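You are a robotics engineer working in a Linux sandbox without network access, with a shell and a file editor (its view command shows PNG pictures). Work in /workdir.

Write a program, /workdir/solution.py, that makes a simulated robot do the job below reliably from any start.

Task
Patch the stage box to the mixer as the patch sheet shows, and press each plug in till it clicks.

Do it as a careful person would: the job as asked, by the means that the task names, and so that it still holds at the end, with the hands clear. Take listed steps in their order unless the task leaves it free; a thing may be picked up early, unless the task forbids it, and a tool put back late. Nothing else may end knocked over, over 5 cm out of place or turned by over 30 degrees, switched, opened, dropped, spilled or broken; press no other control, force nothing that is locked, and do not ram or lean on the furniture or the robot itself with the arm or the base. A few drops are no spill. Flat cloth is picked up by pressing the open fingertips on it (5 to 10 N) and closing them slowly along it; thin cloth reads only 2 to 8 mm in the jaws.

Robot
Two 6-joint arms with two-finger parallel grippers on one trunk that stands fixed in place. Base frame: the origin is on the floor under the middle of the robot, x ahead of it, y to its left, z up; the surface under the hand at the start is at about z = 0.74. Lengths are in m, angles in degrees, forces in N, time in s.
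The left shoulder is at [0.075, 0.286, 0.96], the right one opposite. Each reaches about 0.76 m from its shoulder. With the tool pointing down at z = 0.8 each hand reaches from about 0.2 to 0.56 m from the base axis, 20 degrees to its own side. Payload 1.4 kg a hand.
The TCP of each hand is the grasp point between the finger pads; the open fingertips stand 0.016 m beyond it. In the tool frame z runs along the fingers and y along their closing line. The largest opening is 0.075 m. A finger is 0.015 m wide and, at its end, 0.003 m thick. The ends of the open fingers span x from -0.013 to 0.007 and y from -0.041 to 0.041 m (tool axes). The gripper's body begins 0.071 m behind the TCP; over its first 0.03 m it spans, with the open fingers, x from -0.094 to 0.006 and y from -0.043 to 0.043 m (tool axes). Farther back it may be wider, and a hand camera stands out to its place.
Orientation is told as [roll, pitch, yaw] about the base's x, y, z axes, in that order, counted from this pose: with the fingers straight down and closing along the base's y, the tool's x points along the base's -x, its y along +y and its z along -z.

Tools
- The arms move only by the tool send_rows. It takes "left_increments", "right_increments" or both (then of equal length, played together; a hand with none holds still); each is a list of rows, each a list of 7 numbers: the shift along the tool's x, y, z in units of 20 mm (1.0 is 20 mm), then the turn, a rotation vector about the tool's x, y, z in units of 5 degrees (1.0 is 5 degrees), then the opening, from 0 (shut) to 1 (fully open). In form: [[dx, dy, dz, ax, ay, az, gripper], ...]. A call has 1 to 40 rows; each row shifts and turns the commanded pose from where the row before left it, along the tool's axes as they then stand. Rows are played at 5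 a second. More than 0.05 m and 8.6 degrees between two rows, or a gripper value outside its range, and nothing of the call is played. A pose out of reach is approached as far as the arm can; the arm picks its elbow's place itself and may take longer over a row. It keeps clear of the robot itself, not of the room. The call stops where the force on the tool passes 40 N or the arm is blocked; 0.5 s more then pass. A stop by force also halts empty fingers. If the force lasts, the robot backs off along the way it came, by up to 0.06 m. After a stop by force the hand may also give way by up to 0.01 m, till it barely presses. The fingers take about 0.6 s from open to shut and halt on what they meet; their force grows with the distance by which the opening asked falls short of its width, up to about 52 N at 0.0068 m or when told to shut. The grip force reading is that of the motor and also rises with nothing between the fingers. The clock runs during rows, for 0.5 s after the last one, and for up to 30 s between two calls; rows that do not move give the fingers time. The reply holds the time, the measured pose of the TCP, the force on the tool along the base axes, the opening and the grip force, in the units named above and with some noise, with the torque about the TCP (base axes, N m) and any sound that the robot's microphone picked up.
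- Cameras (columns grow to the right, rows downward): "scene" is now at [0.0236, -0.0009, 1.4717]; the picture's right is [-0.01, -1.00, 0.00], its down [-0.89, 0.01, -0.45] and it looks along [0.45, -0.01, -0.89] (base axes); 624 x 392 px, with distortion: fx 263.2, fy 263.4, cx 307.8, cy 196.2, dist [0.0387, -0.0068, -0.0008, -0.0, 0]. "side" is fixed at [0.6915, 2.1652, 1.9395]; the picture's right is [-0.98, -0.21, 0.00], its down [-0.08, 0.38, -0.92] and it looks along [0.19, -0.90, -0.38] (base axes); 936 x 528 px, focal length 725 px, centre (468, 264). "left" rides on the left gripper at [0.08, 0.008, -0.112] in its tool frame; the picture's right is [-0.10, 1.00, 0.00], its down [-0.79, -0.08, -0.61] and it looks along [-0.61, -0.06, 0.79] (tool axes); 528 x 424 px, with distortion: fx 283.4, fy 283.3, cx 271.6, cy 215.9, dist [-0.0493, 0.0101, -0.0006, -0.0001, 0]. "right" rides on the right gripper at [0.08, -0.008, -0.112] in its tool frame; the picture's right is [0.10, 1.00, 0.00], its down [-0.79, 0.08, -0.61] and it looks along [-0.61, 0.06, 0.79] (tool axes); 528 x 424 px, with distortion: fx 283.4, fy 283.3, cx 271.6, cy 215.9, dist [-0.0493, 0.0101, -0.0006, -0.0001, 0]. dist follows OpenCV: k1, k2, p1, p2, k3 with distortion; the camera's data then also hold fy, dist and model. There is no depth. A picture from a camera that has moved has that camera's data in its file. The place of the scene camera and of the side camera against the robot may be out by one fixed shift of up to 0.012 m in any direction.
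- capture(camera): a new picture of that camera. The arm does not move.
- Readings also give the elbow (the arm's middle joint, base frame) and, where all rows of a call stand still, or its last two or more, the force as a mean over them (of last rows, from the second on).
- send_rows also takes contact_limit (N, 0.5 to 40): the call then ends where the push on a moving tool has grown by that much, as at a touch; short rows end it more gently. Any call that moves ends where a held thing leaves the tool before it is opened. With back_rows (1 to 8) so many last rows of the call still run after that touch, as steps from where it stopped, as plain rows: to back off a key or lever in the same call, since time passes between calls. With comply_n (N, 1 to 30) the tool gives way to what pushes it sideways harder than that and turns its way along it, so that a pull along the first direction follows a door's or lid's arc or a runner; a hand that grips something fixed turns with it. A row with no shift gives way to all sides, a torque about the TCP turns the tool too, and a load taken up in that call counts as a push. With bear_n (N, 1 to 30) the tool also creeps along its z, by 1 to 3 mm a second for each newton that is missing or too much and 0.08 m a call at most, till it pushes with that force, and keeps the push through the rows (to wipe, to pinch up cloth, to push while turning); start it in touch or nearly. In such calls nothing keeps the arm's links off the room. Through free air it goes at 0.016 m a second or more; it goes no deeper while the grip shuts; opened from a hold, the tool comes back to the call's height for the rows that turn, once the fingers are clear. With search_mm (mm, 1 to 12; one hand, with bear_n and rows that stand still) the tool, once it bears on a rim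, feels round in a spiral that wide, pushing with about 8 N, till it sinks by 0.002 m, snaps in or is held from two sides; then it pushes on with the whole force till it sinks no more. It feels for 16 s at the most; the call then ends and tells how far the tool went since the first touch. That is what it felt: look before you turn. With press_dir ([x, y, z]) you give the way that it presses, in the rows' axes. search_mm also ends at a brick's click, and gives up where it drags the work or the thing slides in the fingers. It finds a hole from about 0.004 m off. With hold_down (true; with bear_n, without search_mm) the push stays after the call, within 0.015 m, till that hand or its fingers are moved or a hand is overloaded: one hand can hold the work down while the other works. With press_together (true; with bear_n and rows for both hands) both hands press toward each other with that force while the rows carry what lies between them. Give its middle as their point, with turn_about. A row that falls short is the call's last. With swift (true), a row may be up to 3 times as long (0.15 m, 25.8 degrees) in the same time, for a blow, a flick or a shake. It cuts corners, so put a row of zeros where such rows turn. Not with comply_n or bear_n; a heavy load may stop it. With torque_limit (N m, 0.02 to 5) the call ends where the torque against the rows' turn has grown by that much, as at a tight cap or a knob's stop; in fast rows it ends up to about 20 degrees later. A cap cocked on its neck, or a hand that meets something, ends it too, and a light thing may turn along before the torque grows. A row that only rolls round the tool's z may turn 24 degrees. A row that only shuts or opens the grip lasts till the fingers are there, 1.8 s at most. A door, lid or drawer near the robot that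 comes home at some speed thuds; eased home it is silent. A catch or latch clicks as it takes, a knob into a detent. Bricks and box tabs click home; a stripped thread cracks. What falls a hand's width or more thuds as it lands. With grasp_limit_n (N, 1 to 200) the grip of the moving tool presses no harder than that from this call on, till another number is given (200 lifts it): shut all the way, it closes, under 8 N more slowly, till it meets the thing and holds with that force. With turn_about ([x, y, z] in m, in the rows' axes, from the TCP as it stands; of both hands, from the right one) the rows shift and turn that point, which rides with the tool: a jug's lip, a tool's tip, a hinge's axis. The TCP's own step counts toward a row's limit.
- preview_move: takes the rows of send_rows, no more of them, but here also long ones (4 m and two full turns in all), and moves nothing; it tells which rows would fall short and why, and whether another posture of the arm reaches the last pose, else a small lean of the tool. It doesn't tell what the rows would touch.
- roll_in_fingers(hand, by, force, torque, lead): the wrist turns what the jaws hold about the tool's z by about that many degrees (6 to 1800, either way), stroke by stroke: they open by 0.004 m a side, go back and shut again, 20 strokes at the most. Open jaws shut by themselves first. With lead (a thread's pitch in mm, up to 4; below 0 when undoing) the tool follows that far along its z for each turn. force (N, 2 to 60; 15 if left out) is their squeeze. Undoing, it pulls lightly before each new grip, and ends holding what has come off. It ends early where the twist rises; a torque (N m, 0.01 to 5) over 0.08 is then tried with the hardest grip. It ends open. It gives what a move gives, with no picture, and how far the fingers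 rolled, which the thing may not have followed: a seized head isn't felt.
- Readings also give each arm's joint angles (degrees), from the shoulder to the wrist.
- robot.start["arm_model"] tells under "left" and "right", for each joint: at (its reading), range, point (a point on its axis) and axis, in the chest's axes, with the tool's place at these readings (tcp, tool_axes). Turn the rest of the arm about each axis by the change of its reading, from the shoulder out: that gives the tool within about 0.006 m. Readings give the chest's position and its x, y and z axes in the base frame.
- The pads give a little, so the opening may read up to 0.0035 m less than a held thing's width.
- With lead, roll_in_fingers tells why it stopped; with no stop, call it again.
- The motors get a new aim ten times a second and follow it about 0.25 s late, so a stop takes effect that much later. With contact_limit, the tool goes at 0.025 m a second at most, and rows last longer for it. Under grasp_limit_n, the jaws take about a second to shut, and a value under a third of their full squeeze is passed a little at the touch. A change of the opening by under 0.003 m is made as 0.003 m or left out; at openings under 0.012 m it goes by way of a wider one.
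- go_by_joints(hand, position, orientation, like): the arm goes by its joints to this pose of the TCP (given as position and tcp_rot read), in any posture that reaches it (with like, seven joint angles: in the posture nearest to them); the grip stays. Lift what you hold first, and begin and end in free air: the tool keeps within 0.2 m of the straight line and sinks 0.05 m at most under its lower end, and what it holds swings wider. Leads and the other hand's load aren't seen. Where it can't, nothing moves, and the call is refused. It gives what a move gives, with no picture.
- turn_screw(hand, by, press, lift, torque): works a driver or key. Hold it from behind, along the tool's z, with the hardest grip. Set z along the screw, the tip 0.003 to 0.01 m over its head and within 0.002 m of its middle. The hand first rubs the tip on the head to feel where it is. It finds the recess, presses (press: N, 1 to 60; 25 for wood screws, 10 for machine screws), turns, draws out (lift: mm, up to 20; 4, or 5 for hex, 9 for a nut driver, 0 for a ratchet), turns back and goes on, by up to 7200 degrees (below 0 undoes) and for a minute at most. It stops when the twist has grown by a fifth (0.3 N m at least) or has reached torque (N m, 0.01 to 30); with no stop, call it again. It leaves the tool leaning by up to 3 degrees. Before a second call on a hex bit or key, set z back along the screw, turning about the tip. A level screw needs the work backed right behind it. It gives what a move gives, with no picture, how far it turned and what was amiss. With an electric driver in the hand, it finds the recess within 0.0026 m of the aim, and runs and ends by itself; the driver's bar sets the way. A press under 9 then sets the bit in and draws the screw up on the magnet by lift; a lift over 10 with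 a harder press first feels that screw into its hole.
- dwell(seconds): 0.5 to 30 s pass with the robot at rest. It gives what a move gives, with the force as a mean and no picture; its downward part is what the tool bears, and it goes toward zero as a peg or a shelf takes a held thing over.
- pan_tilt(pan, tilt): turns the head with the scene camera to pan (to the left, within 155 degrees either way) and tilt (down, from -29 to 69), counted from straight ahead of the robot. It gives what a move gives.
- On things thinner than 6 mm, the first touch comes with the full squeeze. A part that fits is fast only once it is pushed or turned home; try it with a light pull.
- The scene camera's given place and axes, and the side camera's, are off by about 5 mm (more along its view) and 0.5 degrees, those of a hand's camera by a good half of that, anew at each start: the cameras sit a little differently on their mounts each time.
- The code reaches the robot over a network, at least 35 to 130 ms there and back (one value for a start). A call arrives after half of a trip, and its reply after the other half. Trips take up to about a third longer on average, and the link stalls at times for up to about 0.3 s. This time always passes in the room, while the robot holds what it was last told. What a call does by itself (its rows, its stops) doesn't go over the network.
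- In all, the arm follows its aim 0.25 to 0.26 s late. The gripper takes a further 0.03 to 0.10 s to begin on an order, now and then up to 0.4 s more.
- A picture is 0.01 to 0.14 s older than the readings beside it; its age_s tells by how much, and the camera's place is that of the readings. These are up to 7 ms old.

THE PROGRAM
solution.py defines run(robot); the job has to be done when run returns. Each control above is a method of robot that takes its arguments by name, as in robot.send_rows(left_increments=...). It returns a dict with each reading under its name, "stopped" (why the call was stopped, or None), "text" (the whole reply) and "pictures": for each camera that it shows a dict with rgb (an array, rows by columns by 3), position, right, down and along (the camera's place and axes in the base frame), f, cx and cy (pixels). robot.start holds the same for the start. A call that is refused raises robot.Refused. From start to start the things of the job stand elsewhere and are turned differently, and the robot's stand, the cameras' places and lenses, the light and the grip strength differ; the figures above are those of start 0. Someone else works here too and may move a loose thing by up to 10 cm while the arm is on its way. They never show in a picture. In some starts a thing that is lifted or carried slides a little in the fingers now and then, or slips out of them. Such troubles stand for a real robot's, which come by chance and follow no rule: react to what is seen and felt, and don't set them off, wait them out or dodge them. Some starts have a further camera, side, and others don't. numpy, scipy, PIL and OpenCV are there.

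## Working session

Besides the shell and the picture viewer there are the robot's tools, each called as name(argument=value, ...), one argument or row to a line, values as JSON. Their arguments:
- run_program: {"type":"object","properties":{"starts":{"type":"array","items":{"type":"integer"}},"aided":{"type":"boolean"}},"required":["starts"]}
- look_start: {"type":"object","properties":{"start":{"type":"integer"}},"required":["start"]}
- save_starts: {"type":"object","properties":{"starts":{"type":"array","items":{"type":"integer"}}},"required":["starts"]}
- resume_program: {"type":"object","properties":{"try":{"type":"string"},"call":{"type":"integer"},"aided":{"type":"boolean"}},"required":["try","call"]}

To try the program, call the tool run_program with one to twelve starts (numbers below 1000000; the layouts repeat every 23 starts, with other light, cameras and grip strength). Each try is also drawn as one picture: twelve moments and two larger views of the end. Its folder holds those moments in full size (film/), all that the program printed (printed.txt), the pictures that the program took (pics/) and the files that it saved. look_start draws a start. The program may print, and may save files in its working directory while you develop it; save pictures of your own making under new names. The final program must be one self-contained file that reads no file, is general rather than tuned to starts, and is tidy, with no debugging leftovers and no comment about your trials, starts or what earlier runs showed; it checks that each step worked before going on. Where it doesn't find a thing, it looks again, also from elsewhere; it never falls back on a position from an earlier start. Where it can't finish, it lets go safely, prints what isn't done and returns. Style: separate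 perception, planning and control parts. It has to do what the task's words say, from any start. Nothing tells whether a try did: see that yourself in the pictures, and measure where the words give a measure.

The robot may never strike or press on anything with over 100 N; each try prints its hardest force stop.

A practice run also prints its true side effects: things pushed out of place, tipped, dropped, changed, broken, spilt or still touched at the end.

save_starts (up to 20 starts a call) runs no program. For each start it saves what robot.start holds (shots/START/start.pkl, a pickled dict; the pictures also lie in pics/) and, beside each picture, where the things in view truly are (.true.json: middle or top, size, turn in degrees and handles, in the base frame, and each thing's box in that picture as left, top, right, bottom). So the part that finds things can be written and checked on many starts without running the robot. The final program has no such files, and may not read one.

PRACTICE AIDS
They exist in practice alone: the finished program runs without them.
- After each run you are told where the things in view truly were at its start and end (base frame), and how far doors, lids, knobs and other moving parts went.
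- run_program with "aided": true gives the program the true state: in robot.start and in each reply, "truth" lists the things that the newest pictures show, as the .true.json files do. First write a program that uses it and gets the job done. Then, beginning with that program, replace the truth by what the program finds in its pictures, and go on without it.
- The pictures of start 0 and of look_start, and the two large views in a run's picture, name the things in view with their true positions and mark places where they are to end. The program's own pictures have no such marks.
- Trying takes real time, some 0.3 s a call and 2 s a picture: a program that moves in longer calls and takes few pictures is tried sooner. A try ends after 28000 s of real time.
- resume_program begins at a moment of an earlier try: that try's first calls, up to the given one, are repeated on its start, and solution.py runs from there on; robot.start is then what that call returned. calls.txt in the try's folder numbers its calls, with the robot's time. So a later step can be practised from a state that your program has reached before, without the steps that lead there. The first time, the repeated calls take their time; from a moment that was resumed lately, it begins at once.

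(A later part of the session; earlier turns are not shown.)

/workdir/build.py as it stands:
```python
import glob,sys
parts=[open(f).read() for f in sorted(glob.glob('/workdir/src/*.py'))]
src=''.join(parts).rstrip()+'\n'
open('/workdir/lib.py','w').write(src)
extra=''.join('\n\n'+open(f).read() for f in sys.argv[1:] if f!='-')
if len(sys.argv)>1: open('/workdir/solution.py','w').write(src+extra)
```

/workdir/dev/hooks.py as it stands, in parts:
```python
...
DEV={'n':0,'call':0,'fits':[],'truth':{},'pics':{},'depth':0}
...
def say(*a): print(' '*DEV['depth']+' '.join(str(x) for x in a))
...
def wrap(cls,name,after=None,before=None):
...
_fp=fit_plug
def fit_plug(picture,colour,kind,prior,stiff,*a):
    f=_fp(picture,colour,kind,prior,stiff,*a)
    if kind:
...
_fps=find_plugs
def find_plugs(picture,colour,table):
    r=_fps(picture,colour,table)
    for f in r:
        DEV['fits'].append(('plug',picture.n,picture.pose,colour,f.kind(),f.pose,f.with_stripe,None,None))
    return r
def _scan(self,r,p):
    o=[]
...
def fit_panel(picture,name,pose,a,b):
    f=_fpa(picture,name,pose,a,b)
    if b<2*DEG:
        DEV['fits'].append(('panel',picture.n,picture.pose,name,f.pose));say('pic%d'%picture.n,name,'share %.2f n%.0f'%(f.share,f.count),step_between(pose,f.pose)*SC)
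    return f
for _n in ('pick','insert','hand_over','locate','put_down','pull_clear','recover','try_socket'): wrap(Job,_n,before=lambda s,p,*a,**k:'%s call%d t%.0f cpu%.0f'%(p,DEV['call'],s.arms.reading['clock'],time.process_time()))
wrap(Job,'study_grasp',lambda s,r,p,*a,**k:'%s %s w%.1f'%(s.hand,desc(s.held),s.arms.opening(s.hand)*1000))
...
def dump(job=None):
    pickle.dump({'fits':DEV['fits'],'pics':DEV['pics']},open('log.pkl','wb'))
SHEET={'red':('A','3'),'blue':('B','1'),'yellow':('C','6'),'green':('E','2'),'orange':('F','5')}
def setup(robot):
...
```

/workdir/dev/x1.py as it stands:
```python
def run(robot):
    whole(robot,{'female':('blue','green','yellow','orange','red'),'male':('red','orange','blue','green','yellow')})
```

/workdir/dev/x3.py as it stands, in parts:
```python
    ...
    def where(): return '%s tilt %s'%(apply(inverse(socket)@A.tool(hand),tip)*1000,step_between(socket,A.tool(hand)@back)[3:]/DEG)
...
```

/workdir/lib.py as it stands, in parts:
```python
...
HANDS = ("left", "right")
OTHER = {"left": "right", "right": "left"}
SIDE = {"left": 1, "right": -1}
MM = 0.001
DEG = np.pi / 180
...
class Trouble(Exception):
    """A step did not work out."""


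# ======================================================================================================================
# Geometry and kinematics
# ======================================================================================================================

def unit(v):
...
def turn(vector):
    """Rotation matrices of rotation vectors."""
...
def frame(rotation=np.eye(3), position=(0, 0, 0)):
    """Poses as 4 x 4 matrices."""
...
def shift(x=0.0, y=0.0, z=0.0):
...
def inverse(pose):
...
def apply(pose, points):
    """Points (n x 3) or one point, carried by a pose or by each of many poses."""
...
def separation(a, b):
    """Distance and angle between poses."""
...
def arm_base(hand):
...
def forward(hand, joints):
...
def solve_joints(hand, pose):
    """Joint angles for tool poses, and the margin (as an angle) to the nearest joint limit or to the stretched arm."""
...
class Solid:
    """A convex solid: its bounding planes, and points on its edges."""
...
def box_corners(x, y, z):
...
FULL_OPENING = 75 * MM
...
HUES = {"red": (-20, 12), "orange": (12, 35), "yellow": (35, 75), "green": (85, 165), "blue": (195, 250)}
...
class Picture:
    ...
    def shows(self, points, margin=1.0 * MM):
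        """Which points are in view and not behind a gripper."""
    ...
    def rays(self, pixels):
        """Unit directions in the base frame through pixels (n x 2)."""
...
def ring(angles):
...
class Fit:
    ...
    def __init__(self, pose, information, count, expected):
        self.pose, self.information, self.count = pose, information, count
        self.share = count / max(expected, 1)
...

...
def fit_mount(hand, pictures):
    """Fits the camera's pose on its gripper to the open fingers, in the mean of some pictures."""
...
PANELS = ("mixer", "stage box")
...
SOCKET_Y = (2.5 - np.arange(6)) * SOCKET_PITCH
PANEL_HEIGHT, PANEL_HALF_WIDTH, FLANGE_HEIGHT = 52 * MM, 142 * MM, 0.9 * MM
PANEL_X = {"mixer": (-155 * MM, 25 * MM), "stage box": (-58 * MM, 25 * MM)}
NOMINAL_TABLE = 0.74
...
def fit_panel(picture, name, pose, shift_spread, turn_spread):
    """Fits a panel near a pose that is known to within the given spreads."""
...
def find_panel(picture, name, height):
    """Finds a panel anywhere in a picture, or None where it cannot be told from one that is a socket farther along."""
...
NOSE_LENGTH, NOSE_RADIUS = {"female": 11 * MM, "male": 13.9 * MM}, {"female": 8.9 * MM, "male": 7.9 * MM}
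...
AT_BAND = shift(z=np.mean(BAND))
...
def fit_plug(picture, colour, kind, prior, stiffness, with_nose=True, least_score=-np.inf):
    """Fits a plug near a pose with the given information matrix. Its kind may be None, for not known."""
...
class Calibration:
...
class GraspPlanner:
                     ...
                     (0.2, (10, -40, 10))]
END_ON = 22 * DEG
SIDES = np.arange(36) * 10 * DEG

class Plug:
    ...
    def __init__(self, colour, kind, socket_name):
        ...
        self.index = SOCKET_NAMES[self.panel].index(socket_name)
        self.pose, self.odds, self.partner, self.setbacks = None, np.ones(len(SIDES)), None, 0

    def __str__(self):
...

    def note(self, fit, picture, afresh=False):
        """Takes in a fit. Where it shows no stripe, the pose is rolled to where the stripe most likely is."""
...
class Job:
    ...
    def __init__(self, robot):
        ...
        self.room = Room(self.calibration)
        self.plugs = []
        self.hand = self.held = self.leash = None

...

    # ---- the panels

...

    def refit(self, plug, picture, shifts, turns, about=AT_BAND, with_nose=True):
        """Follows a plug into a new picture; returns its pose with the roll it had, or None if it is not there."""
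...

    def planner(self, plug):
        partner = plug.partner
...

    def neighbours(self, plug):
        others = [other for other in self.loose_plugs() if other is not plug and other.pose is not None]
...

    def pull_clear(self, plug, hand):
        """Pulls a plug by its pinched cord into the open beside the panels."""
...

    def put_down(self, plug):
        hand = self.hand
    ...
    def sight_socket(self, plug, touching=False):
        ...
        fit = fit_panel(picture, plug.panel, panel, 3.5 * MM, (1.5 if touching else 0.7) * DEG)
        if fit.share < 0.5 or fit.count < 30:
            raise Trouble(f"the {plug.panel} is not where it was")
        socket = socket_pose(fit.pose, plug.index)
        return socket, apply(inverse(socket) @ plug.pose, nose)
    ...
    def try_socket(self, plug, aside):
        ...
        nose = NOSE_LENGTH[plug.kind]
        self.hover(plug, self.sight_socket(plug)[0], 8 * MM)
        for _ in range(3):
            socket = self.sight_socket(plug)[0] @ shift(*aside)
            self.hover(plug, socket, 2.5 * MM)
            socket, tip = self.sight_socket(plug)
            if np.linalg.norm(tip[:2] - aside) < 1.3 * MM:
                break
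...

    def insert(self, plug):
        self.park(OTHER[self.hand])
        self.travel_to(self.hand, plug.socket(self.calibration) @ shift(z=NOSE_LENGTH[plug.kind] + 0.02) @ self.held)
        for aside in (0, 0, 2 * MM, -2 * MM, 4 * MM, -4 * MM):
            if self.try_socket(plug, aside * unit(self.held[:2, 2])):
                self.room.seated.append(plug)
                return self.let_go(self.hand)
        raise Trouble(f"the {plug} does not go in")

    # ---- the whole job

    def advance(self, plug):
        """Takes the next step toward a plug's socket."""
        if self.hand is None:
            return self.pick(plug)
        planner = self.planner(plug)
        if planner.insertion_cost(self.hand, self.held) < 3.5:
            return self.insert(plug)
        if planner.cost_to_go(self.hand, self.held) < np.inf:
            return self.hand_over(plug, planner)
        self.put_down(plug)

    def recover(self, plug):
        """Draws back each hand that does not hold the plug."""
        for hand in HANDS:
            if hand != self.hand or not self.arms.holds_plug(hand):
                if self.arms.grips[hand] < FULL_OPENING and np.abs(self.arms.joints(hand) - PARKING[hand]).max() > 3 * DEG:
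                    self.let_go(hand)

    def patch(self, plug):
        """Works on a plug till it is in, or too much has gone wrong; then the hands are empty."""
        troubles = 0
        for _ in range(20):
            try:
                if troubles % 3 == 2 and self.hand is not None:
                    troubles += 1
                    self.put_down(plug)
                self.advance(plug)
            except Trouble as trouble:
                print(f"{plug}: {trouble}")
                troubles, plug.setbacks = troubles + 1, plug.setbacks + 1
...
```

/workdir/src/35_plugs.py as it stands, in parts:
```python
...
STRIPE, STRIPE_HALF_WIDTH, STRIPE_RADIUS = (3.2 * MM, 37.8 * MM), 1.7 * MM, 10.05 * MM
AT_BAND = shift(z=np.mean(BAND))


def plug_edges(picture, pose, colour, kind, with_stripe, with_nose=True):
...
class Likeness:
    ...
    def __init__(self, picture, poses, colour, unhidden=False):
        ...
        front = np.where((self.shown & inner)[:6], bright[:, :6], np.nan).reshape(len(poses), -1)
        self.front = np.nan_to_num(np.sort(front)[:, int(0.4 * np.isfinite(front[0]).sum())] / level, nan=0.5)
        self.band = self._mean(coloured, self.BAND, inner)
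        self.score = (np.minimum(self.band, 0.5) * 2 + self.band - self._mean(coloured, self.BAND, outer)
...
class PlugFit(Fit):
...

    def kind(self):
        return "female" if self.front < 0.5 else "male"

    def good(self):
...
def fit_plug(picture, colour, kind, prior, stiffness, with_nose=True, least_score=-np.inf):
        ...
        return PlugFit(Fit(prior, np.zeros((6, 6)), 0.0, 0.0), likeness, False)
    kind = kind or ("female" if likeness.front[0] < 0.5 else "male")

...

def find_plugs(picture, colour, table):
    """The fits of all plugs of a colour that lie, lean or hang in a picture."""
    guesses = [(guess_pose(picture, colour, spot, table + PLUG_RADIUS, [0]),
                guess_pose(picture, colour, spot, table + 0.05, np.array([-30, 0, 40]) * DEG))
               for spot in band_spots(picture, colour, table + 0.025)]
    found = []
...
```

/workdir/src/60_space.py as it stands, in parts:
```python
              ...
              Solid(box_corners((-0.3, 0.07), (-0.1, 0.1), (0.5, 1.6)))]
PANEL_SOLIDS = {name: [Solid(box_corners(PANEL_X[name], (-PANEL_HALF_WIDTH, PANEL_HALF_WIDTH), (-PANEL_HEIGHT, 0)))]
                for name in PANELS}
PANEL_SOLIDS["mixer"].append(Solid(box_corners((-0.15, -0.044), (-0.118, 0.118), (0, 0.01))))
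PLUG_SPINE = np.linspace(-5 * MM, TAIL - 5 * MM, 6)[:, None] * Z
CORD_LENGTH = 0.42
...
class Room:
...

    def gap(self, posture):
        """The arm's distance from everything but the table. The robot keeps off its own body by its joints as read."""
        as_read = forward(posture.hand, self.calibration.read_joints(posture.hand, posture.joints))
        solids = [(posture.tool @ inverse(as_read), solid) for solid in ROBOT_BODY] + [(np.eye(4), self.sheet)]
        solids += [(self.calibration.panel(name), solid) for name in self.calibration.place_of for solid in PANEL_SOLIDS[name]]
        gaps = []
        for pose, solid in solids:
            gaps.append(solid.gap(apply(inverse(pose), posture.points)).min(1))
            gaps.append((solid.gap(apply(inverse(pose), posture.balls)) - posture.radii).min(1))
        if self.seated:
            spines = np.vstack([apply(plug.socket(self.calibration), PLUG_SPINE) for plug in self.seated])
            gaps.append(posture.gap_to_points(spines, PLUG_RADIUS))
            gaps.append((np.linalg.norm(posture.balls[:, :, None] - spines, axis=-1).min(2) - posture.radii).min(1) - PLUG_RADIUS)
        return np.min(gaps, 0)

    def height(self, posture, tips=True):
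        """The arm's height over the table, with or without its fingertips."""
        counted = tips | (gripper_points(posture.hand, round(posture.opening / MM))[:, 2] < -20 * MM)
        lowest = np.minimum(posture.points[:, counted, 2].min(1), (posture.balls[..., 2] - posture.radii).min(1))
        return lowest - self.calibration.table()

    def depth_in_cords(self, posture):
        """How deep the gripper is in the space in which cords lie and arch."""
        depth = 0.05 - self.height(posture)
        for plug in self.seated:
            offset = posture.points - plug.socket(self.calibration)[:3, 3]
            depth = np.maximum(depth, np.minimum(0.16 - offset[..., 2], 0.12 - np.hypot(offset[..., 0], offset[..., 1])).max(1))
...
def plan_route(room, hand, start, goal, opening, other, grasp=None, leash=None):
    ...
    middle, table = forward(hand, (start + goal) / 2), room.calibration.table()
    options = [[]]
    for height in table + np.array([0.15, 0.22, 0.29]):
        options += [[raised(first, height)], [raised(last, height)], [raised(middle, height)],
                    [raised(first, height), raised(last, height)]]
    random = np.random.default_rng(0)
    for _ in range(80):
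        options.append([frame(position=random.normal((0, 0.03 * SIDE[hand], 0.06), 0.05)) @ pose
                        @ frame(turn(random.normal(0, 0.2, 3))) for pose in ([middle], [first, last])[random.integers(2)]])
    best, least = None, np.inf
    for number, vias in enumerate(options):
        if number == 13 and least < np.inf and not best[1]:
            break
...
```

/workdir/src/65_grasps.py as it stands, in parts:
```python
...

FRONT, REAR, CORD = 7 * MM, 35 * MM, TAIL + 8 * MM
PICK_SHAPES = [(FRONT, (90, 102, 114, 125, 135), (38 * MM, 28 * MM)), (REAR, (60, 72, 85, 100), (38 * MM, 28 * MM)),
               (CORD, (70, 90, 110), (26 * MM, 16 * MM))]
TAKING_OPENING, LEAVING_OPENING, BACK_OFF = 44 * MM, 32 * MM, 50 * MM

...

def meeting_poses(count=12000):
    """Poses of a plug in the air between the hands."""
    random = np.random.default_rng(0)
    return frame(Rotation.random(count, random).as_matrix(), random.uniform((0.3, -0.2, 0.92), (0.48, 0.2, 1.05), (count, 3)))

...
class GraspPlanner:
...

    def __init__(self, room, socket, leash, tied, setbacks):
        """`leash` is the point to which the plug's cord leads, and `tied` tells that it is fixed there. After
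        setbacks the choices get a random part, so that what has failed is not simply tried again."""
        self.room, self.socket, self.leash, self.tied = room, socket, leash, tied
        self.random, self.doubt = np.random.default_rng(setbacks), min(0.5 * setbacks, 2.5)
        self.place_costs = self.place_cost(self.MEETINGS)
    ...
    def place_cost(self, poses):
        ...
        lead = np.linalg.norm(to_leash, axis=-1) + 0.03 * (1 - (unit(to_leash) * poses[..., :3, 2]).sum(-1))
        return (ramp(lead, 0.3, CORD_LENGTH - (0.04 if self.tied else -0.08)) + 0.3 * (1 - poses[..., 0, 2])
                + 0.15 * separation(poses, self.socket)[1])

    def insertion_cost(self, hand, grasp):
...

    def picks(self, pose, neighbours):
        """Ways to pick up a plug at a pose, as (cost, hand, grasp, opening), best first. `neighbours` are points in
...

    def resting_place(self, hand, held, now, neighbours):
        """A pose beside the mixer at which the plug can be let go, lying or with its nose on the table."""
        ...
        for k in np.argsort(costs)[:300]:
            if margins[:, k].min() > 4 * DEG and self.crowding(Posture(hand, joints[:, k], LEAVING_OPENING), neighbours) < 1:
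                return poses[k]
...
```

```bash
cd /workdir && python3 - <<'E'
def sub(path,*pairs):
    s=open(path).read()
    for a,b in pairs:
        assert s.count(a)==1,(path,a,s.count(a))
        s=s.replace(a,b)
    open(path,'w').write(s)
def between(path,a,b,new):
    s=open(path).read();i=s.index(a);j=s.index(b,i) if b else len(s)
    open(path,'w').write(s[:i]+new+s[j:])
import pickle;open('dev/ed.py','w').write('''
def sub(path,*pairs):
    s=open(path).read()
    for a,b in pairs:
        assert s.count(a)==1,(path,a,s.count(a))
        s=s.replace(a,b)
    open(path,'w').write(s)
def between(path,a,b,new):
    s=open(path).read();i=s.index(a);j=s.index(b,i) if b else len(s)
    open(path,'w').write(s[:i]+new+s[j:])
''')
P='src/35_plugs.py'
sub(P,('''        self.front = np.nan_to_num(np.sort(front)[:, int(0.4 * np.isfinite(front[0]).sum())] / level, nan=0.5)
''','''        shown = np.isfinite(front[0]).sum()
        self.front = np.sort(front)[:, int(0.4 * shown)] / np.sqrt(level) * (1 if shown >= 20 else np.nan)
'''),
('''    def kind(self):
        return "female" if self.front < 0.5 else "male"
''','''    def kind(self):
        return None if np.isnan(self.front) else KINDS[int(self.front > SILVER)]
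'''),
('''kind or ("female" if likeness.front[0] < 0.5 else "male")''','''kind or KINDS[int(likeness.front[0] > SILVER)]'''),
('''AT_BAND = shift(z=np.mean(BAND))
''','''AT_BAND = shift(z=np.mean(BAND))
SILVER = 0.4
'''),
('''def find_plugs(picture, colour, table):
    """The fits of all plugs of a colour that lie, lean or hang in a picture."""
''','''def find_plugs(picture, colour, table, worth_trying=lambda spot: True):
    """The fits of all plugs of a colour that lie, lean or hang in a picture."""
'''),
('''table + 0.025)]''','''table + 0.025) if worth_trying(spot)]'''))

P='src/60_space.py'
between(P,'PANEL_SOLIDS = ','PLUG_SPINE','''PANEL_SOLIDS = {name: Solid(box_corners(PANEL_X[name], (-PANEL_HALF_WIDTH, PANEL_HALF_WIDTH), (-PANEL_HEIGHT, 0)))
                for name in PANELS}
KNOBS = box_corners((-52 * MM, -77 * MM, -107 * MM, -122 * MM, -137 * MM), SOCKET_Y, (-1 * MM,))
''')
between(P,'''    def gap(self, posture):
        """The arm's''','    def height(','''    def gap(self, posture):
        """The arm's distance from everything but the table. The robot keeps off its own body by its joints as read."""
        as_read = forward(posture.hand, self.calibration.read_joints(posture.hand, posture.joints))
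        solids = [(posture.tool @ inverse(as_read), solid) for solid in ROBOT_BODY] + [(np.eye(4), self.sheet)]
        solids += [(self.calibration.panel(name), PANEL_SOLIDS[name]) for name in self.calibration.place_of]
        gaps = []
        for pose, solid in solids:
            gaps.append(solid.gap(apply(inverse(pose), posture.points)).min(1))
            gaps.append((solid.gap(apply(inverse(pose), posture.balls)) - posture.radii).min(1))
        bumps = [apply(plug.socket(self.calibration), PLUG_SPINE) for plug in self.seated]
        bumps += [apply(self.calibration.panel("mixer"), KNOBS)] if "mixer" in self.calibration.place_of else []
        if bumps:
            bumps = np.vstack(bumps)
            gaps.append(posture.gap_to_points(bumps, PLUG_RADIUS))
            gaps.append((np.linalg.norm(posture.balls[:, :, None] - bumps, axis=-1).min(2) - posture.radii).min(1) - PLUG_RADIUS)
        return np.min(gaps, 0)

    def gap_to_panels(self, points):
        return np.min([PANEL_SOLIDS[name].gap(apply(inverse(self.calibration.panel(name)), points)) for name in PANELS], 0)

    def ground(self, point):
        """The height of what lies under a point."""
        table = self.calibration.table()
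        return table + PANEL_HEIGHT * (self.gap_to_panels(np.r_[point[:2], table + 0.02]) < 0)

''')
sub(P,('''    options = [[]]
    for height in table + np.array([0.15, 0.22, 0.29]):
        options += [[raised(first, height)], [raised(last, height)], [raised(middle, height)],
                    [raised(first, height), raised(last, height)]]
    random = np.random.default_rng(0)
    for _ in range(80):
        options.append([frame(position=random.normal((0, 0.03 * SIDE[hand], 0.06), 0.05)) @ pose
                        @ frame(turn(random.normal(0, 0.2, 3))) for pose in ([middle], [first, last])[random.integers(2)]])
''','''    drawn_back = first @ shift(z=-0.06), last @ shift(z=-0.06)
    options = [[], drawn_back[:1], drawn_back[1:]]
    for height in table + np.array([0.15, 0.22, 0.29]):
        options += [[raised(first, height)], [raised(last, height)], [raised(middle, height)],
                    [raised(first, height), raised(last, height)]]
    random, plain = np.random.default_rng(0), len(options)
    for poses in [[middle], [first, last], drawn_back[:1], drawn_back, [first], [first, middle, last]] * 20:
        options.append([frame(position=random.normal((0, 0.03 * SIDE[hand], 0.05), 0.05)) @ pose
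                        @ frame(turn(random.normal(0, 0.2, 3))) for pose in poses])
'''),("if number == 13 and least","if number >= plain and least"))

P='src/65_grasps.py'
between(P,'FRONT, REAR, CORD =','TAKING_OPENING','''FRONT, REAR = 7 * MM, 35 * MM
PICK_SHAPES = [(FRONT, (90, 102, 114, 125, 135), (38, 29, 24)), (REAR, (60, 72, 85, 100), (38, 29, 24))]
CRAMPED_PICK_SHAPES = [(-1 * MM, (75, 90, 105), (29, 24)), (21 * MM, (75, 95), (29, 24)), (42 * MM, (70, 90), (29, 24)),
                       (TAIL + 8 * MM, (70, 90, 110), (26, 15)), (TAIL + 20 * MM, (70, 90, 110), (30, 20))]
MOVING_ASIDE = 6
''')
sub(P,("(0.3, -0.2, 0.92), (0.48, 0.2, 1.05)","(0.3, -0.26, 0.92), (0.48, 0.26, 1.05)"),("count=12000","count=14000"),
('''    def __init__(self, room, socket, leash, tied, setbacks):
        """`leash` is the point to which the plug's cord leads, and `tied` tells that it is fixed there. After
        setbacks the choices get a random part, so that what has failed is not simply tried again."""
        self.room, self.socket, self.leash, self.tied = room, socket, leash, tied
''','''    def __init__(self, room, socket, leash, setbacks):
        """`leash` is the point to which the plug's cord leads. After setbacks the choices get a random part, so that
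        what has failed is not simply tried again."""
        self.room, self.socket, self.leash = room, socket, leash
'''),
('''        return (ramp(lead, 0.3, CORD_LENGTH - (0.04 if self.tied else -0.08)) + 0.3 * (1 - poses[..., 0, 2])
                + 0.15 * separation(poses, self.socket)[1])
''','''        return (ramp(lead, 0.29, CORD_LENGTH - 0.06) + ramp(lead, CORD_LENGTH - 0.05, CORD_LENGTH - 0.035)
                + 0.3 * (1 - poses[..., 0, 2]) + 0.15 * separation(poses, self.socket)[1])
'''))
between(P,'    def picks(','    def resting_place(','''    def picks(self, pose, neighbours, failed):
        """Ways to pick up a plug at a pose, as (cost, hand, grasp, opening), best first. `neighbours` are points in
        other plugs that lie about, and `failed` are grasps that did not work. Where the plug lies cramped it may be
        taken anywhere, even by its cord, to be moved aside first."""
        ranked, options = [], []
        for shapes in (PICK_SHAPES, CRAMPED_PICK_SHAPES):
            if ranked and ranked[0][0] < 5.5:
                break
            options = sorted((option for shape in shapes for option in self.picks_of_shape(pose, neighbours, *shape)),
                             key=lambda option: option[0])
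            for cost, hand, grasp, opening in options:
                if cost < (ranked[0][0] - 0.5 if ranked else np.inf):
                    cost += sum(2.5 * np.exp(-(np.linalg.norm(grasp[:3, 3] - other[:3, 3]) / 0.01) ** 2) for other in failed)
                    cost += MOVING_ASIDE + 1 if holds_cord(grasp) else min(self.cost_to_go(hand, grasp), MOVING_ASIDE)
                    ranked = sorted(ranked + [(cost, hand, grasp, opening)], key=lambda option: option[0])
        return ranked

    def picks_of_shape(self, pose, neighbours, along, leans, openings):
        up, lying, crossing = np.arctan2(-pose[2, 1], -pose[2, 0]), abs(pose[2, 2]) < 0.3, apply(pose, along * Z)
        room_below = crossing[2] - self.room.ground(crossing) - 1.0 * MM
        leans, tilts = (a.ravel() * DEG for a in np.meshgrid(np.outer(leans, (1, -1)), (0, 13, -13, 25, -25) if lying
                                                              else (0, 30, -30, 60, -60, 90, -90)))
        grasps = np.array([grasp_pose(along, lean, up + tilt, np.clip(room_below - 0.012 * abs(np.sin(tilt)), 5 * MM, 0.01))
                           for lean, tilt in zip(leans, tilts)])
        tools = np.stack([pose @ grasps, pose @ grasps @ shift(z=-0.022), pose @ grasps @ shift(z=-BACK_OFF),
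                          shift(z=0.06) @ pose @ grasps])
        for hand in HANDS:
            joints, margins = solve_joints(hand, tools)
            usable = np.flatnonzero(margins.min(0) > 4 * DEG)
            if len(usable):
                crowding = np.array([self.crowding(Posture(hand, joints[:3, usable].reshape(-1, 6), opening * MM), neighbours)
                                     .reshape(3, -1).max(0) + 0.4 * rank ** 2 for rank, opening in enumerate(openings)])
                costs = (crowding.min(0) + ramp(margins[:, usable].min(0), 15 * DEG, 4 * DEG)
                         + np.abs(tilts[usable]) * (3 if lying else 0.5) + 1.5 * ramp(np.abs(leans[usable]), 110 * DEG, 160 * DEG))
                for k, cost, rank in zip(usable, costs, crowding.argmin(0)):
                    yield cost + self.whim(), hand, grasps[k], openings[rank] * MM

    def crowding(self, posture, neighbours):
        """The cost of how near an arm, down at the table, comes to other things."""
        gap = np.minimum(self.room.gap(posture), self.room.height(posture, tips=False))
        to_plugs = posture.gap_to_points(neighbours, PLUG_RADIUS) if len(neighbours) else 1
        return np.where(gap > -1 * MM, ramp(gap, 0.01, 1 * MM) + np.minimum(1.5 * ramp(to_plugs, 5 * MM, 1 * MM), 14), np.inf)

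    def way_aside(self, pose, neighbours):
        """A level shift that takes a plug to a nearby open place on the table."""
        ways = (np.arange(0.04, 0.3, 0.02)[:, None, None] * ring(np.arange(24) * 15 * DEG)).reshape(-1, 3)
        spines = apply(pose, PLUG_SPINE) * (1, 1, 0) + (self.room.calibration.table() + PLUG_RADIUS) * Z + ways[:, None]
        costs = (4 * np.linalg.norm(ways, axis=1) + 3 * ramp(self.room.gap_to_panels(spines).min(1), 0.07, 0.03)
                 + ramp(np.linalg.norm(spines[:, -1] - self.leash, axis=1), 0.3, CORD_LENGTH - 0.07)
                 + 5 * ramp(np.abs(apply(inverse(self.room.calibration.panel("mixer")), spines)[..., 0] + 0.04).max(1), 0.09, 0.13))
        if len(neighbours):
            costs += 2 * ramp(np.linalg.norm(spines[:, :, None] - neighbours, axis=-1).min((1, 2)), 0.06, 0.03)
        return ways[costs.argmin()]

''')
sub(P,("LEAVING_OPENING), neighbours) < 1:","LEAVING_OPENING), neighbours).max() < 1:"))
E
sed -n '/def resting_place/,$p' src/65_grasps.py | tail -5; tail -c 50 src/65_grasps.py | od -c | tail -3
```

```text
            costs += ramp(np.linalg.norm(spots[:, None] - neighbours, axis=-1).min(1), 0.07, 0.04)
        for k in np.argsort(costs)[:300]:
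            if margins[:, k].min() > 4 * DEG and self.crowding(Posture(hand, joints[:, k], LEAVING_OPENING), neighbours).max() < 1:
                return poses[k]
        raise Trouble("no place to put the plug down")
0000040   t       t   h   e       p   l   u   g       d   o   w   n   "
0000060   )  \n
0000062
```

```bash
cd /workdir && python3 - <<'E'
import sys;sys.path.insert(0,'dev')
from ed import *
sub('src/65_grasps.py',("ranked[0][0] - 0.5 if","ranked[0][0] - 1 if"))
open('src/65_grasps.py','a').write('\n\n')
sub('src/20_picture.py',("self.pose, self.information, self.count = pose, information, count","self.pose, self.information, self.count, self.expected = pose, information, count, expected"))
P='src/80_job.py'
sub(P,('''        self.pose, self.odds, self.partner, self.setbacks = None, np.ones(len(SIDES)), None, 0
''','''        self.pose, self.odds, self.partner = None, np.ones(len(SIDES)), None
        self.setbacks, self.failed_grasps = 0, []
'''),
('''    def note(self, fit''','''    def mismatch(self, fit):
        """Below 0 where a fit of the lead's colour looks like this end rather than the other."""
        looks = np.nan_to_num(fit.front - SILVER) * (10 if self.kind == "female" else -10)
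        near = self.pose is not None and np.linalg.norm(fit.pose[:3, 3] - self.pose[:3, 3]) < 0.015
        return max(looks, -1.5) - 0.7 * near + 2 * (1 - fit.share)

    def note(self, fit'''),
('''        self.plugs = []
''','''        self.plugs, self.random = [], np.random.default_rng(0)
'''))
between(P,'    # ---- the panels','    def refit(','''    def look_down(self, target, distance, wobble=0.0):
        """A picture from above, by the nearer hand or by the one that holds a plug."""
        hand = self.hand or HANDS[int(target[1] < self.mixer_row()[1] / 2)]
        out = target - arm_base(hand)
        orientation = (0, 8, SIDE[hand] * np.arctan2(out[1], out[0]) / DEG) + self.random.normal(0, wobble, 3) * (1, 1, 2)
        return self.view(hand, target, distance, orientation, None if self.hand else FULL_OPENING)

    def sweep(self, hints, spread, count):
        """Yields pictures that cover more and more of the table, beginning round the hinted points."""
        points = box_corners(np.arange(0.17, 0.68, 0.03), np.arange(-0.75, 0.75, 0.03), [self.calibration.table() + 0.01])
        points = points[self.room.sheet.gap(points) > 0]
        odds = (1 + (np.linalg.norm((points[:, None] - hints)[..., :2], axis=-1).min(1) / spread) ** 2) ** -2.0
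        nearness = np.exp(-((points[:, None] - points) ** 2).sum(-1) / 0.07 ** 2)
        for _ in range(count):
            aim = (nearness @ odds).argmax()
            odds *= 1 - 0.7 * nearness[aim]
            try:
                picture = self.look_down(points[aim], 0.3)
            except Trouble:
                continue
            yield picture
            seen = np.all([picture.shows(points + 0.03 * way) for way in (X, -X, Y, -Y)], 0)
            odds *= 1 - 0.98 * (seen & (unit(picture.pose[:3, 3] - points)[:, 2] > STEEP))

    # ---- the panels

    def mixer_row(self):
        """The middle of the mixer's sockets, as far as it is known yet."""
        for name, behind in zip(PANELS, (0, 0.12)):
            if name in self.calibration.place_of:
                return apply(self.calibration.panel(name), -behind * X)
        return np.array([0.4, -0.05, NOMINAL_TABLE + PANEL_HEIGHT])

    def sight_panels(self, picture, names=PANELS, leeway=0.01):
        """Looks for panels anywhere in a picture. Returns whether all were found."""
        fits = {name: find_panel(picture, name, self.calibration.table() + PANEL_HEIGHT) for name in names}
        for name, fit in fits.items():
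            if fit is not None:
                moved = name not in self.calibration.place_of or separation(self.calibration.panel(name), fit.pose)[0] > leeway
                self.calibration.add_sight(picture.hand, picture.read, picture.pose, name, fit, moved)
        if any(fits.values()):
            self.calibration.solve()
        return all(fits.values())

    def calibrate(self):
        """Shows the panels to each hand's camera from several sides."""
        for hand in HANDS:
            pictures = []
            for distance, orientation in CALIBRATION_VIEWS * 3:
                lost = len(pictures) > 0 and len(self.calibration.sights[hand]) < len(pictures)
                target = self.mixer_row() + (0.02, 0.02 * SIDE[hand], 0) + lost * self.random.uniform(-1, 1, 3) * (0.06, 0.15, 0)
                try:
                    pictures.append(self.view(hand, target, distance + 0.05 * lost, orientation, FULL_OPENING))
                except Trouble:
                    continue
                self.sight_panels(pictures[-1], leeway=0.045 if len(self.calibration.sights[hand]) < 5 else 0.02)
                if len(self.calibration.place_of) == len(PANELS):
                    self.room.keep_off_sheet()
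                    if len(pictures) >= len(CALIBRATION_VIEWS) and len(self.calibration.sights[hand]) >= 6:
                        break
            else:
                raise Trouble(f"the {hand} hand's camera does not find the mixer and the stage box")
            self.calibration.mount_fits[hand] = fit_mount(hand, pictures)
            self.calibration.solve()

    def find_panel_again(self, name):
        for wobble in (0, 10, 15, 20):
            target = apply(self.calibration.panel(name), -0.02 * X) + self.random.normal(0, wobble * 2 * MM, 3) * (1, 1, 0)
            if self.sight_panels(self.look_down(target, 0.25, wobble), [name], leeway=3 * MM):
                return

    def panels_in_place(self, picture):
        """Checks the panels that a picture shows enough of, and looks for any that is not where it was."""
        for name in PANELS:
            fit = fit_panel(picture, name, self.calibration.panel(name), 5 * MM, 2 * DEG)
            steep = unit(picture.pose[:3, 3] - fit.pose[:3, 3])[2] > 0.5
            if steep and fit.expected > 60 and (fit.share < 0.35 or separation(self.calibration.panel(name), fit.pose)[0] > 0.012):
                self.find_panel_again(name)

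    # ---- finding plugs

    def loose_plugs(self):
        return [plug for plug in self.plugs if plug not in self.room.seated]

    def scan(self, picture, colours, near=None):
        """Notes the loose plugs of some colours that a picture shows (within 0.15 of a point), and returns them."""
        found, table, eye = [], self.calibration.table(), picture.pose[:3, 3]

        def worth_trying(spot):
            ray = picture.rays([spot])[0]
            return (-ray[2] > STEEP and all(np.linalg.norm(np.cross(band - eye, ray)) > 0.015 for band in seated)
                    and (near is None or np.linalg.norm(np.cross(near - eye, ray)) < 0.15))

        for colour in colours:
            seated = [apply(plug.socket(self.calibration), AT_BAND[:3, 3]) for plug in self.room.seated if plug.colour == colour]
            ends = [plug for plug in self.loose_plugs() if plug.colour == colour]
            fits = find_plugs(picture, colour, table, worth_trying) if ends else []
            for plug, fit in sorted(((plug, fit) for plug in ends for fit in fits), key=lambda pair: pair[0].mismatch(pair[1])):
                if plug not in found and fit in fits and plug.mismatch(fit) < (0 if len(ends) == 2 else 1.3):
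                    plug.note(fit, picture, afresh=True)
                    found.append(plug)
                    fits.remove(fit)
        return found

    def survey(self):
        beside_mixer = apply(self.calibration.panel("mixer"), [(-0.07, y, 0) for y in (-0.29, 0.26, 0.4)])
        for picture in self.sweep(beside_mixer, 0.15, 8):
            self.scan(picture, {plug.colour for plug in self.plugs if plug.pose is None})
            if all(plug.pose is not None for plug in self.plugs):
                break

    def look_closely(self, plug):
        """Looks where a plug is thought to lie, and at what lies round it. Returns whether it is there."""
        target = plug.middle()
        target[2] = min(target[2], self.room.ground(target) + 0.03)
        try:
            picture = self.look_down(target, 0.22, min(6 * plug.setbacks, 15))
        except Trouble:
            return False
        found = self.scan(picture, HUES, target)
        self.panels_in_place(picture)
        return plug in found and np.linalg.norm(plug.middle() - target) < 0.06

    def locate(self, plug):
        """Ends with the plug's pose known from a close look."""
        for _ in range(2):
            before = plug.pose
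            if before is not None and self.look_closely(plug):
                return
            if plug.pose is before:
                break
        hints = [end.middle() for end in (plug, plug.partner) if end.pose is not None] or [self.mixer_row()]
        for picture in self.sweep(np.array(hints[:1]), 0.1 + 0.04 * plug.setbacks, 10):
            if plug in self.scan(picture, [plug.colour]) and self.look_closely(plug):
                return
        raise Trouble(f"the {plug} is nowhere to be seen")

''')
sub(P,("END_ON = 22 * DEG\n","END_ON, STEEP = 22 * DEG, 0.62\n"))
between(P,'    def planner(self','    def neighbours(','''    def trailed(self, plug, point):
        """Where a plug's tail will be once the other end of its cord has been taken to a point."""
        tail = apply(plug.pose, TAIL * Z)
        slack = np.sqrt(max((CORD_LENGTH - 0.06) ** 2 - (point[2] - tail[2]) ** 2, 0.01))
        way = (point - tail) * (1, 1, 0)
        return tail + unit(way) * max(np.linalg.norm(way) - slack, 0)

    def planner(self, plug):
        partner, socket = plug.partner, plug.socket(self.calibration)
        if partner in self.room.seated:
            self.leash = apply(partner.socket(self.calibration), TAIL * Z)
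        else:
            self.leash = self.trailed(plug if partner.pose is None else partner, apply(socket, (TAIL + 0.03) * Z))
        return GraspPlanner(self.room, socket, self.leash, plug.setbacks)

''')
between(P,'    def pull_clear(','    def put_down(','''    def pull_aside(self, plug, hand, way):
        """Lifts a plug by its pinched cord and lays it down again, nose first, a level shift away."""
        start, tail = self.arms.tool(hand), unit(plug.pose[:3, 2] * (1, 1, 0))
        down = way + (self.calibration.table() + PLUG_RADIUS + 5 * MM - apply(plug.pose, TAIL * Z)[2]) * Z
        high = (self.calibration.table() + 0.13 - start[2, 3]) * Z
        for offset in (high, high + way - 0.05 * tail, down + 0.06 * Z - 0.05 * tail, down):
            self.arms.move(hand, frame(position=offset) @ start)
        plug.pose = frame(position=down) @ plug.pose
        self.let_go(hand)

    def pick(self, plug):
        self.locate(plug)
        planner, neighbours = self.planner(plug), self.neighbours(plug)
        options = planner.picks(plug.pose, neighbours, plug.failed_grasps)
        if not options:
            raise Trouble(f"no hand can take the {plug} where it lies")
        _, hand, grasp, opening = options[0]
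        self.park(OTHER[hand])
        self.travel_to(hand, plug.pose @ grasp @ shift(z=-BACK_OFF), opening)
        plug.failed_grasps.append(grasp)
        pose = self.refit(plug, self.arms.picture(hand), 4 * MM, (4 * DEG, 4 * DEG, 15 * DEG))
        if pose is None:
            raise Trouble(f"the {plug} is no longer where it was")
        self.close_in(plug, hand, pose, grasp, 1.2 * MM)
        if holds_cord(grasp):
            return self.pull_aside(plug, hand, planner.way_aside(plug.pose, neighbours))
        self.hand, self.held = hand, inverse(plug.pose) @ self.arms.tool(hand)
        self.check_grip(plug)
        self.arms.move(hand, shift(z=0.06) @ self.arms.tool(hand))
        self.study_grasp(plug)
        plug.failed_grasps.clear()

''')
sub(P,('''        self.hover(plug, self.sight_socket(plug)[0], 8 * MM)
        for _ in range(3):
            socket = self.sight_socket(plug)[0] @ shift(*aside)
            self.hover(plug, socket, 2.5 * MM)
            socket, tip = self.sight_socket(plug)
''','''        self.hover(plug, self.sight_socket(plug)[0], 8 * MM)
        socket = self.sight_socket(plug)[0]
        for _ in range(3):
            self.hover(plug, socket @ shift(*aside), 2.5 * MM)
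            socket, tip = self.sight_socket(plug)
'''),
('''        if fit.share < 0.5 or fit.count < 30:
            raise Trouble(f"the {plug.panel} is not where it was")
''','''        if fit.share < 0.5 or fit.count < 30:
            raise PanelMoved(f"the {plug.panel} is not where it was")
'''))
sub('src/00_head.py',('''    """A step did not work out."""
''','''    """A step did not work out."""


class PanelMoved(Trouble):
    """A panel was not seen in its place."""
'''))
between(P,'    def insert(self',None,'''    def insert(self, plug):
        hand, above = self.hand, shift(z=NOSE_LENGTH[plug.kind] + 0.02)
        self.park(OTHER[hand])
        self.travel_to(hand, plug.socket(self.calibration) @ above @ self.held)
        try:
            for aside in (0, 0, 2 * MM, -2 * MM, 4 * MM, -4 * MM):
                if self.try_socket(plug, aside * unit(self.held[:2, 2])):
                    break
            else:
                raise Trouble(f"the {plug} does not go in")
        except Trouble as trouble:
            if self.arms.holds_plug(hand):
                self.arms.move(hand, plug.socket(self.calibration) @ above @ self.held, 0.3)
                if isinstance(trouble, PanelMoved):
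                    self.find_panel_again(plug.panel)
            raise
        self.room.seated.append(plug)
        if plug.partner.pose is not None and plug.partner not in self.room.seated:
            plug.partner.pose = frame(position=self.leash - apply(plug.partner.pose, TAIL * Z)) @ plug.partner.pose
        self.let_go(hand)

    # ---- the whole job

    def advance(self, plug):
        """Takes the next step toward a plug's socket."""
        if self.hand is None:
            return self.pick(plug)
        planner = self.planner(plug)
        if planner.insertion_cost(self.hand, self.held) < 3.5:
            return self.insert(plug)
        if planner.cost_to_go(self.hand, self.held) < np.inf:
            return self.hand_over(plug, planner)
        self.put_down(plug)

    def recover(self, plug):
        """Draws back each hand that does not hold the plug."""
        if self.hand is not None:
            plug.pose = self.arms.tool(self.hand) @ inverse(self.held)
        for hand in HANDS:
            if hand != self.hand or not self.arms.holds_plug(hand):
                if self.arms.grips[hand] < FULL_OPENING and np.abs(self.arms.joints(hand) - PARKING[hand]).max() > 3 * DEG:
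                    self.let_go(hand)

    def patch(self, plug):
        """Works on a plug till it is in, or till it lies on the table after some setbacks."""
        limit, in_hand = plug.setbacks + 3, 0
        for steps in range(40):
            if plug in self.room.seated or self.hand is None and (plug.setbacks >= limit or steps >= 12):
                return
            try:
                in_hand = 0 if self.hand is None else in_hand
                self.put_down(plug) if self.hand and (in_hand % 4 == 3 or steps >= 16) else self.advance(plug)
            except Trouble as trouble:
                print(f"{plug}: {trouble}")
                plug.setbacks, in_hand = plug.setbacks + 1, in_hand + 1
                self.recover(plug)
        raise Trouble(f"the {plug} can be neither plugged in nor put down")

    def awkwardness(self, plug):
        """The sort key for what to do next. The camera passes low over the mixer while a plug goes into the stage
        box, so those come first; and first of all the ones that lie free and drag no other along."""
        cost = 0.0
        if plug.pose is not None:
            neighbours = self.neighbours(plug)
            cost += ramp(np.linalg.norm(apply(plug.pose, PLUG_SPINE)[:, None] - neighbours, axis=-1).min(0, initial=1), 0.05, 0.02).sum()
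            end = plug if plug.partner.pose is None or plug.partner in self.room.seated else plug.partner
            cost += 10 * np.linalg.norm(end.middle() - plug.socket(self.calibration)[:3, 3])
        return plug.setbacks // 6, KINDS.index(plug.kind), plug.setbacks // 3, plug.pose is None, cost

    def patch_all(self):
        for _ in range(6 * len(self.plugs)):
            waiting = [plug for plug in self.loose_plugs() if plug.setbacks < 12]
            if waiting:
                self.patch(min(waiting, key=self.awkwardness))
''')
sub('src/60_space.py',('''    def gap(self, posture):
        """The arm's dist''','''    def keep_off_sheet(self):
        self.sheet = Solid(apply(self.calibration.panel("stage box"), np.array(
            [(x + .3 * z, y, z) for x in (.075, .3) for y in (-.3, .3) for z in (-.05, .28)])))

    def gap(self, posture):
        """The arm's dist'''))
sub('dev/hooks.py',("def fit_plug(picture,colour,kind,prior,stiff,*a):\n    f=_fp(picture,colour,kind,prior,stiff,*a)","def fit_plug(picture,colour,kind,prior,stiff,*a,**k):\n    f=_fp(picture,colour,kind,prior,stiff,*a,**k)"),
("def find_plugs(picture,colour,table):\n    r=_fps(picture,colour,table)","def find_plugs(picture,colour,*a):\n    r=_fps(picture,colour,*a)"),
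("f.kind(),f.pose,f.with_stripe,None,None))","f.kind() or 'female',f.pose,f.with_stripe,None,None));say(' found',colour,f.kind(),'fr%.2f s%.2f n%.0f sc%.1f st%d'%(f.front,f.share,f.count,f.score,f.with_stripe),f.pose[:3,3]*1000,f.pose[:3,2])"),
("def _scan(self,r,p):","def _scan(self,r,p,*a):"),("'pull_clear'","'pull_aside'"),("if b<2*DEG:","if b<=2*DEG:"),("'share %.2f n%.0f'%(f.share,f.count),step","'share %.2f n%.0f/%.0f'%(f.share,f.count,f.expected),step"))
open('dev/hooks.py','a').write('''
for _n in ('find_panel_again','survey','calibrate'): wrap(Job,_n,before=lambda s,*a,**k:'%s call%d t%.0f cpu%.0f'%(a,DEV['call'],s.arms.reading['clock'],time.process_time()))
wrap(Calibration,'add_sight',lambda s,r,hand,read,cam,name,fit,moved:'pic%d %s %s s%.2f %s %s'%(DEV['n'],hand,name,fit.share,fit.pose[:3,3]*1000,'NEW PLACE' if moved else ''))
''')
open('dev/x5.py','w').write('''def run(robot):
    job=setup(robot)
    try:
        job.calibrate()
        sb=job.calibration.panel('stage box');print('stage',sb[:3,3],'mixer',job.calibration.panel('mixer')[:3,3]);DEV['stage']=sb
        for hand,y,d,o in (('right',0,.38,(0,-48,0)),('left',0.05,.36,(0,-45,0)),('left',0.1,.27,(0,-40,0))):
            job.view(hand,apply(sb,np.array([.17,y,.07])),d,o,FULL_OPENING);print('sheet pic',DEV['n'])
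        job.survey()
        print('missing',[str(p) for p in job.plugs if p.pose is None],'cpu',time.process_time())
        print([(str(p),job.awkwardness(p)[-1].round(1)) for p in sorted(job.plugs,key=job.awkwardness) if p.pose is not None])
    except Exception: print(traceback.format_exc())
    dump(job)
''')
sub('dev/hooks.py',("pickle.dump({'fits':DEV['fits'],'pics':DEV['pics']}","pickle.dump({'fits':DEV['fits'],'pics':DEV['pics'],'panels':job and {n:job.calibration.panel(n) for n in job.calibration.place_of},'cal':job and job.calibration.__dict__|{'mount_fits':{}},'plugs':job and {str(p):p.pose for p in job.plugs}}"))
E
python3 build.py dev/hooks.py dev/x5.py && python3 -c "import solution" && python3 -m pyflakes lib.py 2>&1 | head
```

```text
python3.13: No module named pyflakes
```

```bash
cd /workdir && python3 build.py dev/hooks.py dev/x5.py && python3 -c "import solution; print('ok')" && grep -n "def sweep\|def survey\|def patch_all\|def keep_off_sheet\|class PanelMoved" src/* && tail -14 solution.py
```

```text
ok
src/00_head.py:27:class PanelMoved(Trouble):
src/60_space.py:60:    def keep_off_sheet(self):
src/80_job.py:99:    def sweep(self, hints, spread, count):
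src/80_job.py:196:    def survey(self):
src/80_job.py:476:    def patch_all(self):


def run(robot):
    job=setup(robot)
    try:
        job.calibrate()
        sb=job.calibration.panel('stage box');print('stage',sb[:3,3],'mixer',job.calibration.panel('mixer')[:3,3]);DEV['stage']=sb
        for hand,y,d,o in (('right',0,.38,(0,-48,0)),('left',0.05,.36,(0,-45,0)),('left',0.1,.27,(0,-40,0))):
            job.view(hand,apply(sb,np.array([.17,y,.07])),d,o,FULL_OPENING);print('sheet pic',DEV['n'])
        job.survey()
        print('missing',[str(p) for p in job.plugs if p.pose is None],'cpu',time.process_time())
        print([(str(p),job.awkwardness(p)[-1].round(1)) for p in sorted(job.plugs,key=job.awkwardness) if p.pose is not None])
    except Exception: print(traceback.format_exc())
    dump(job)
```

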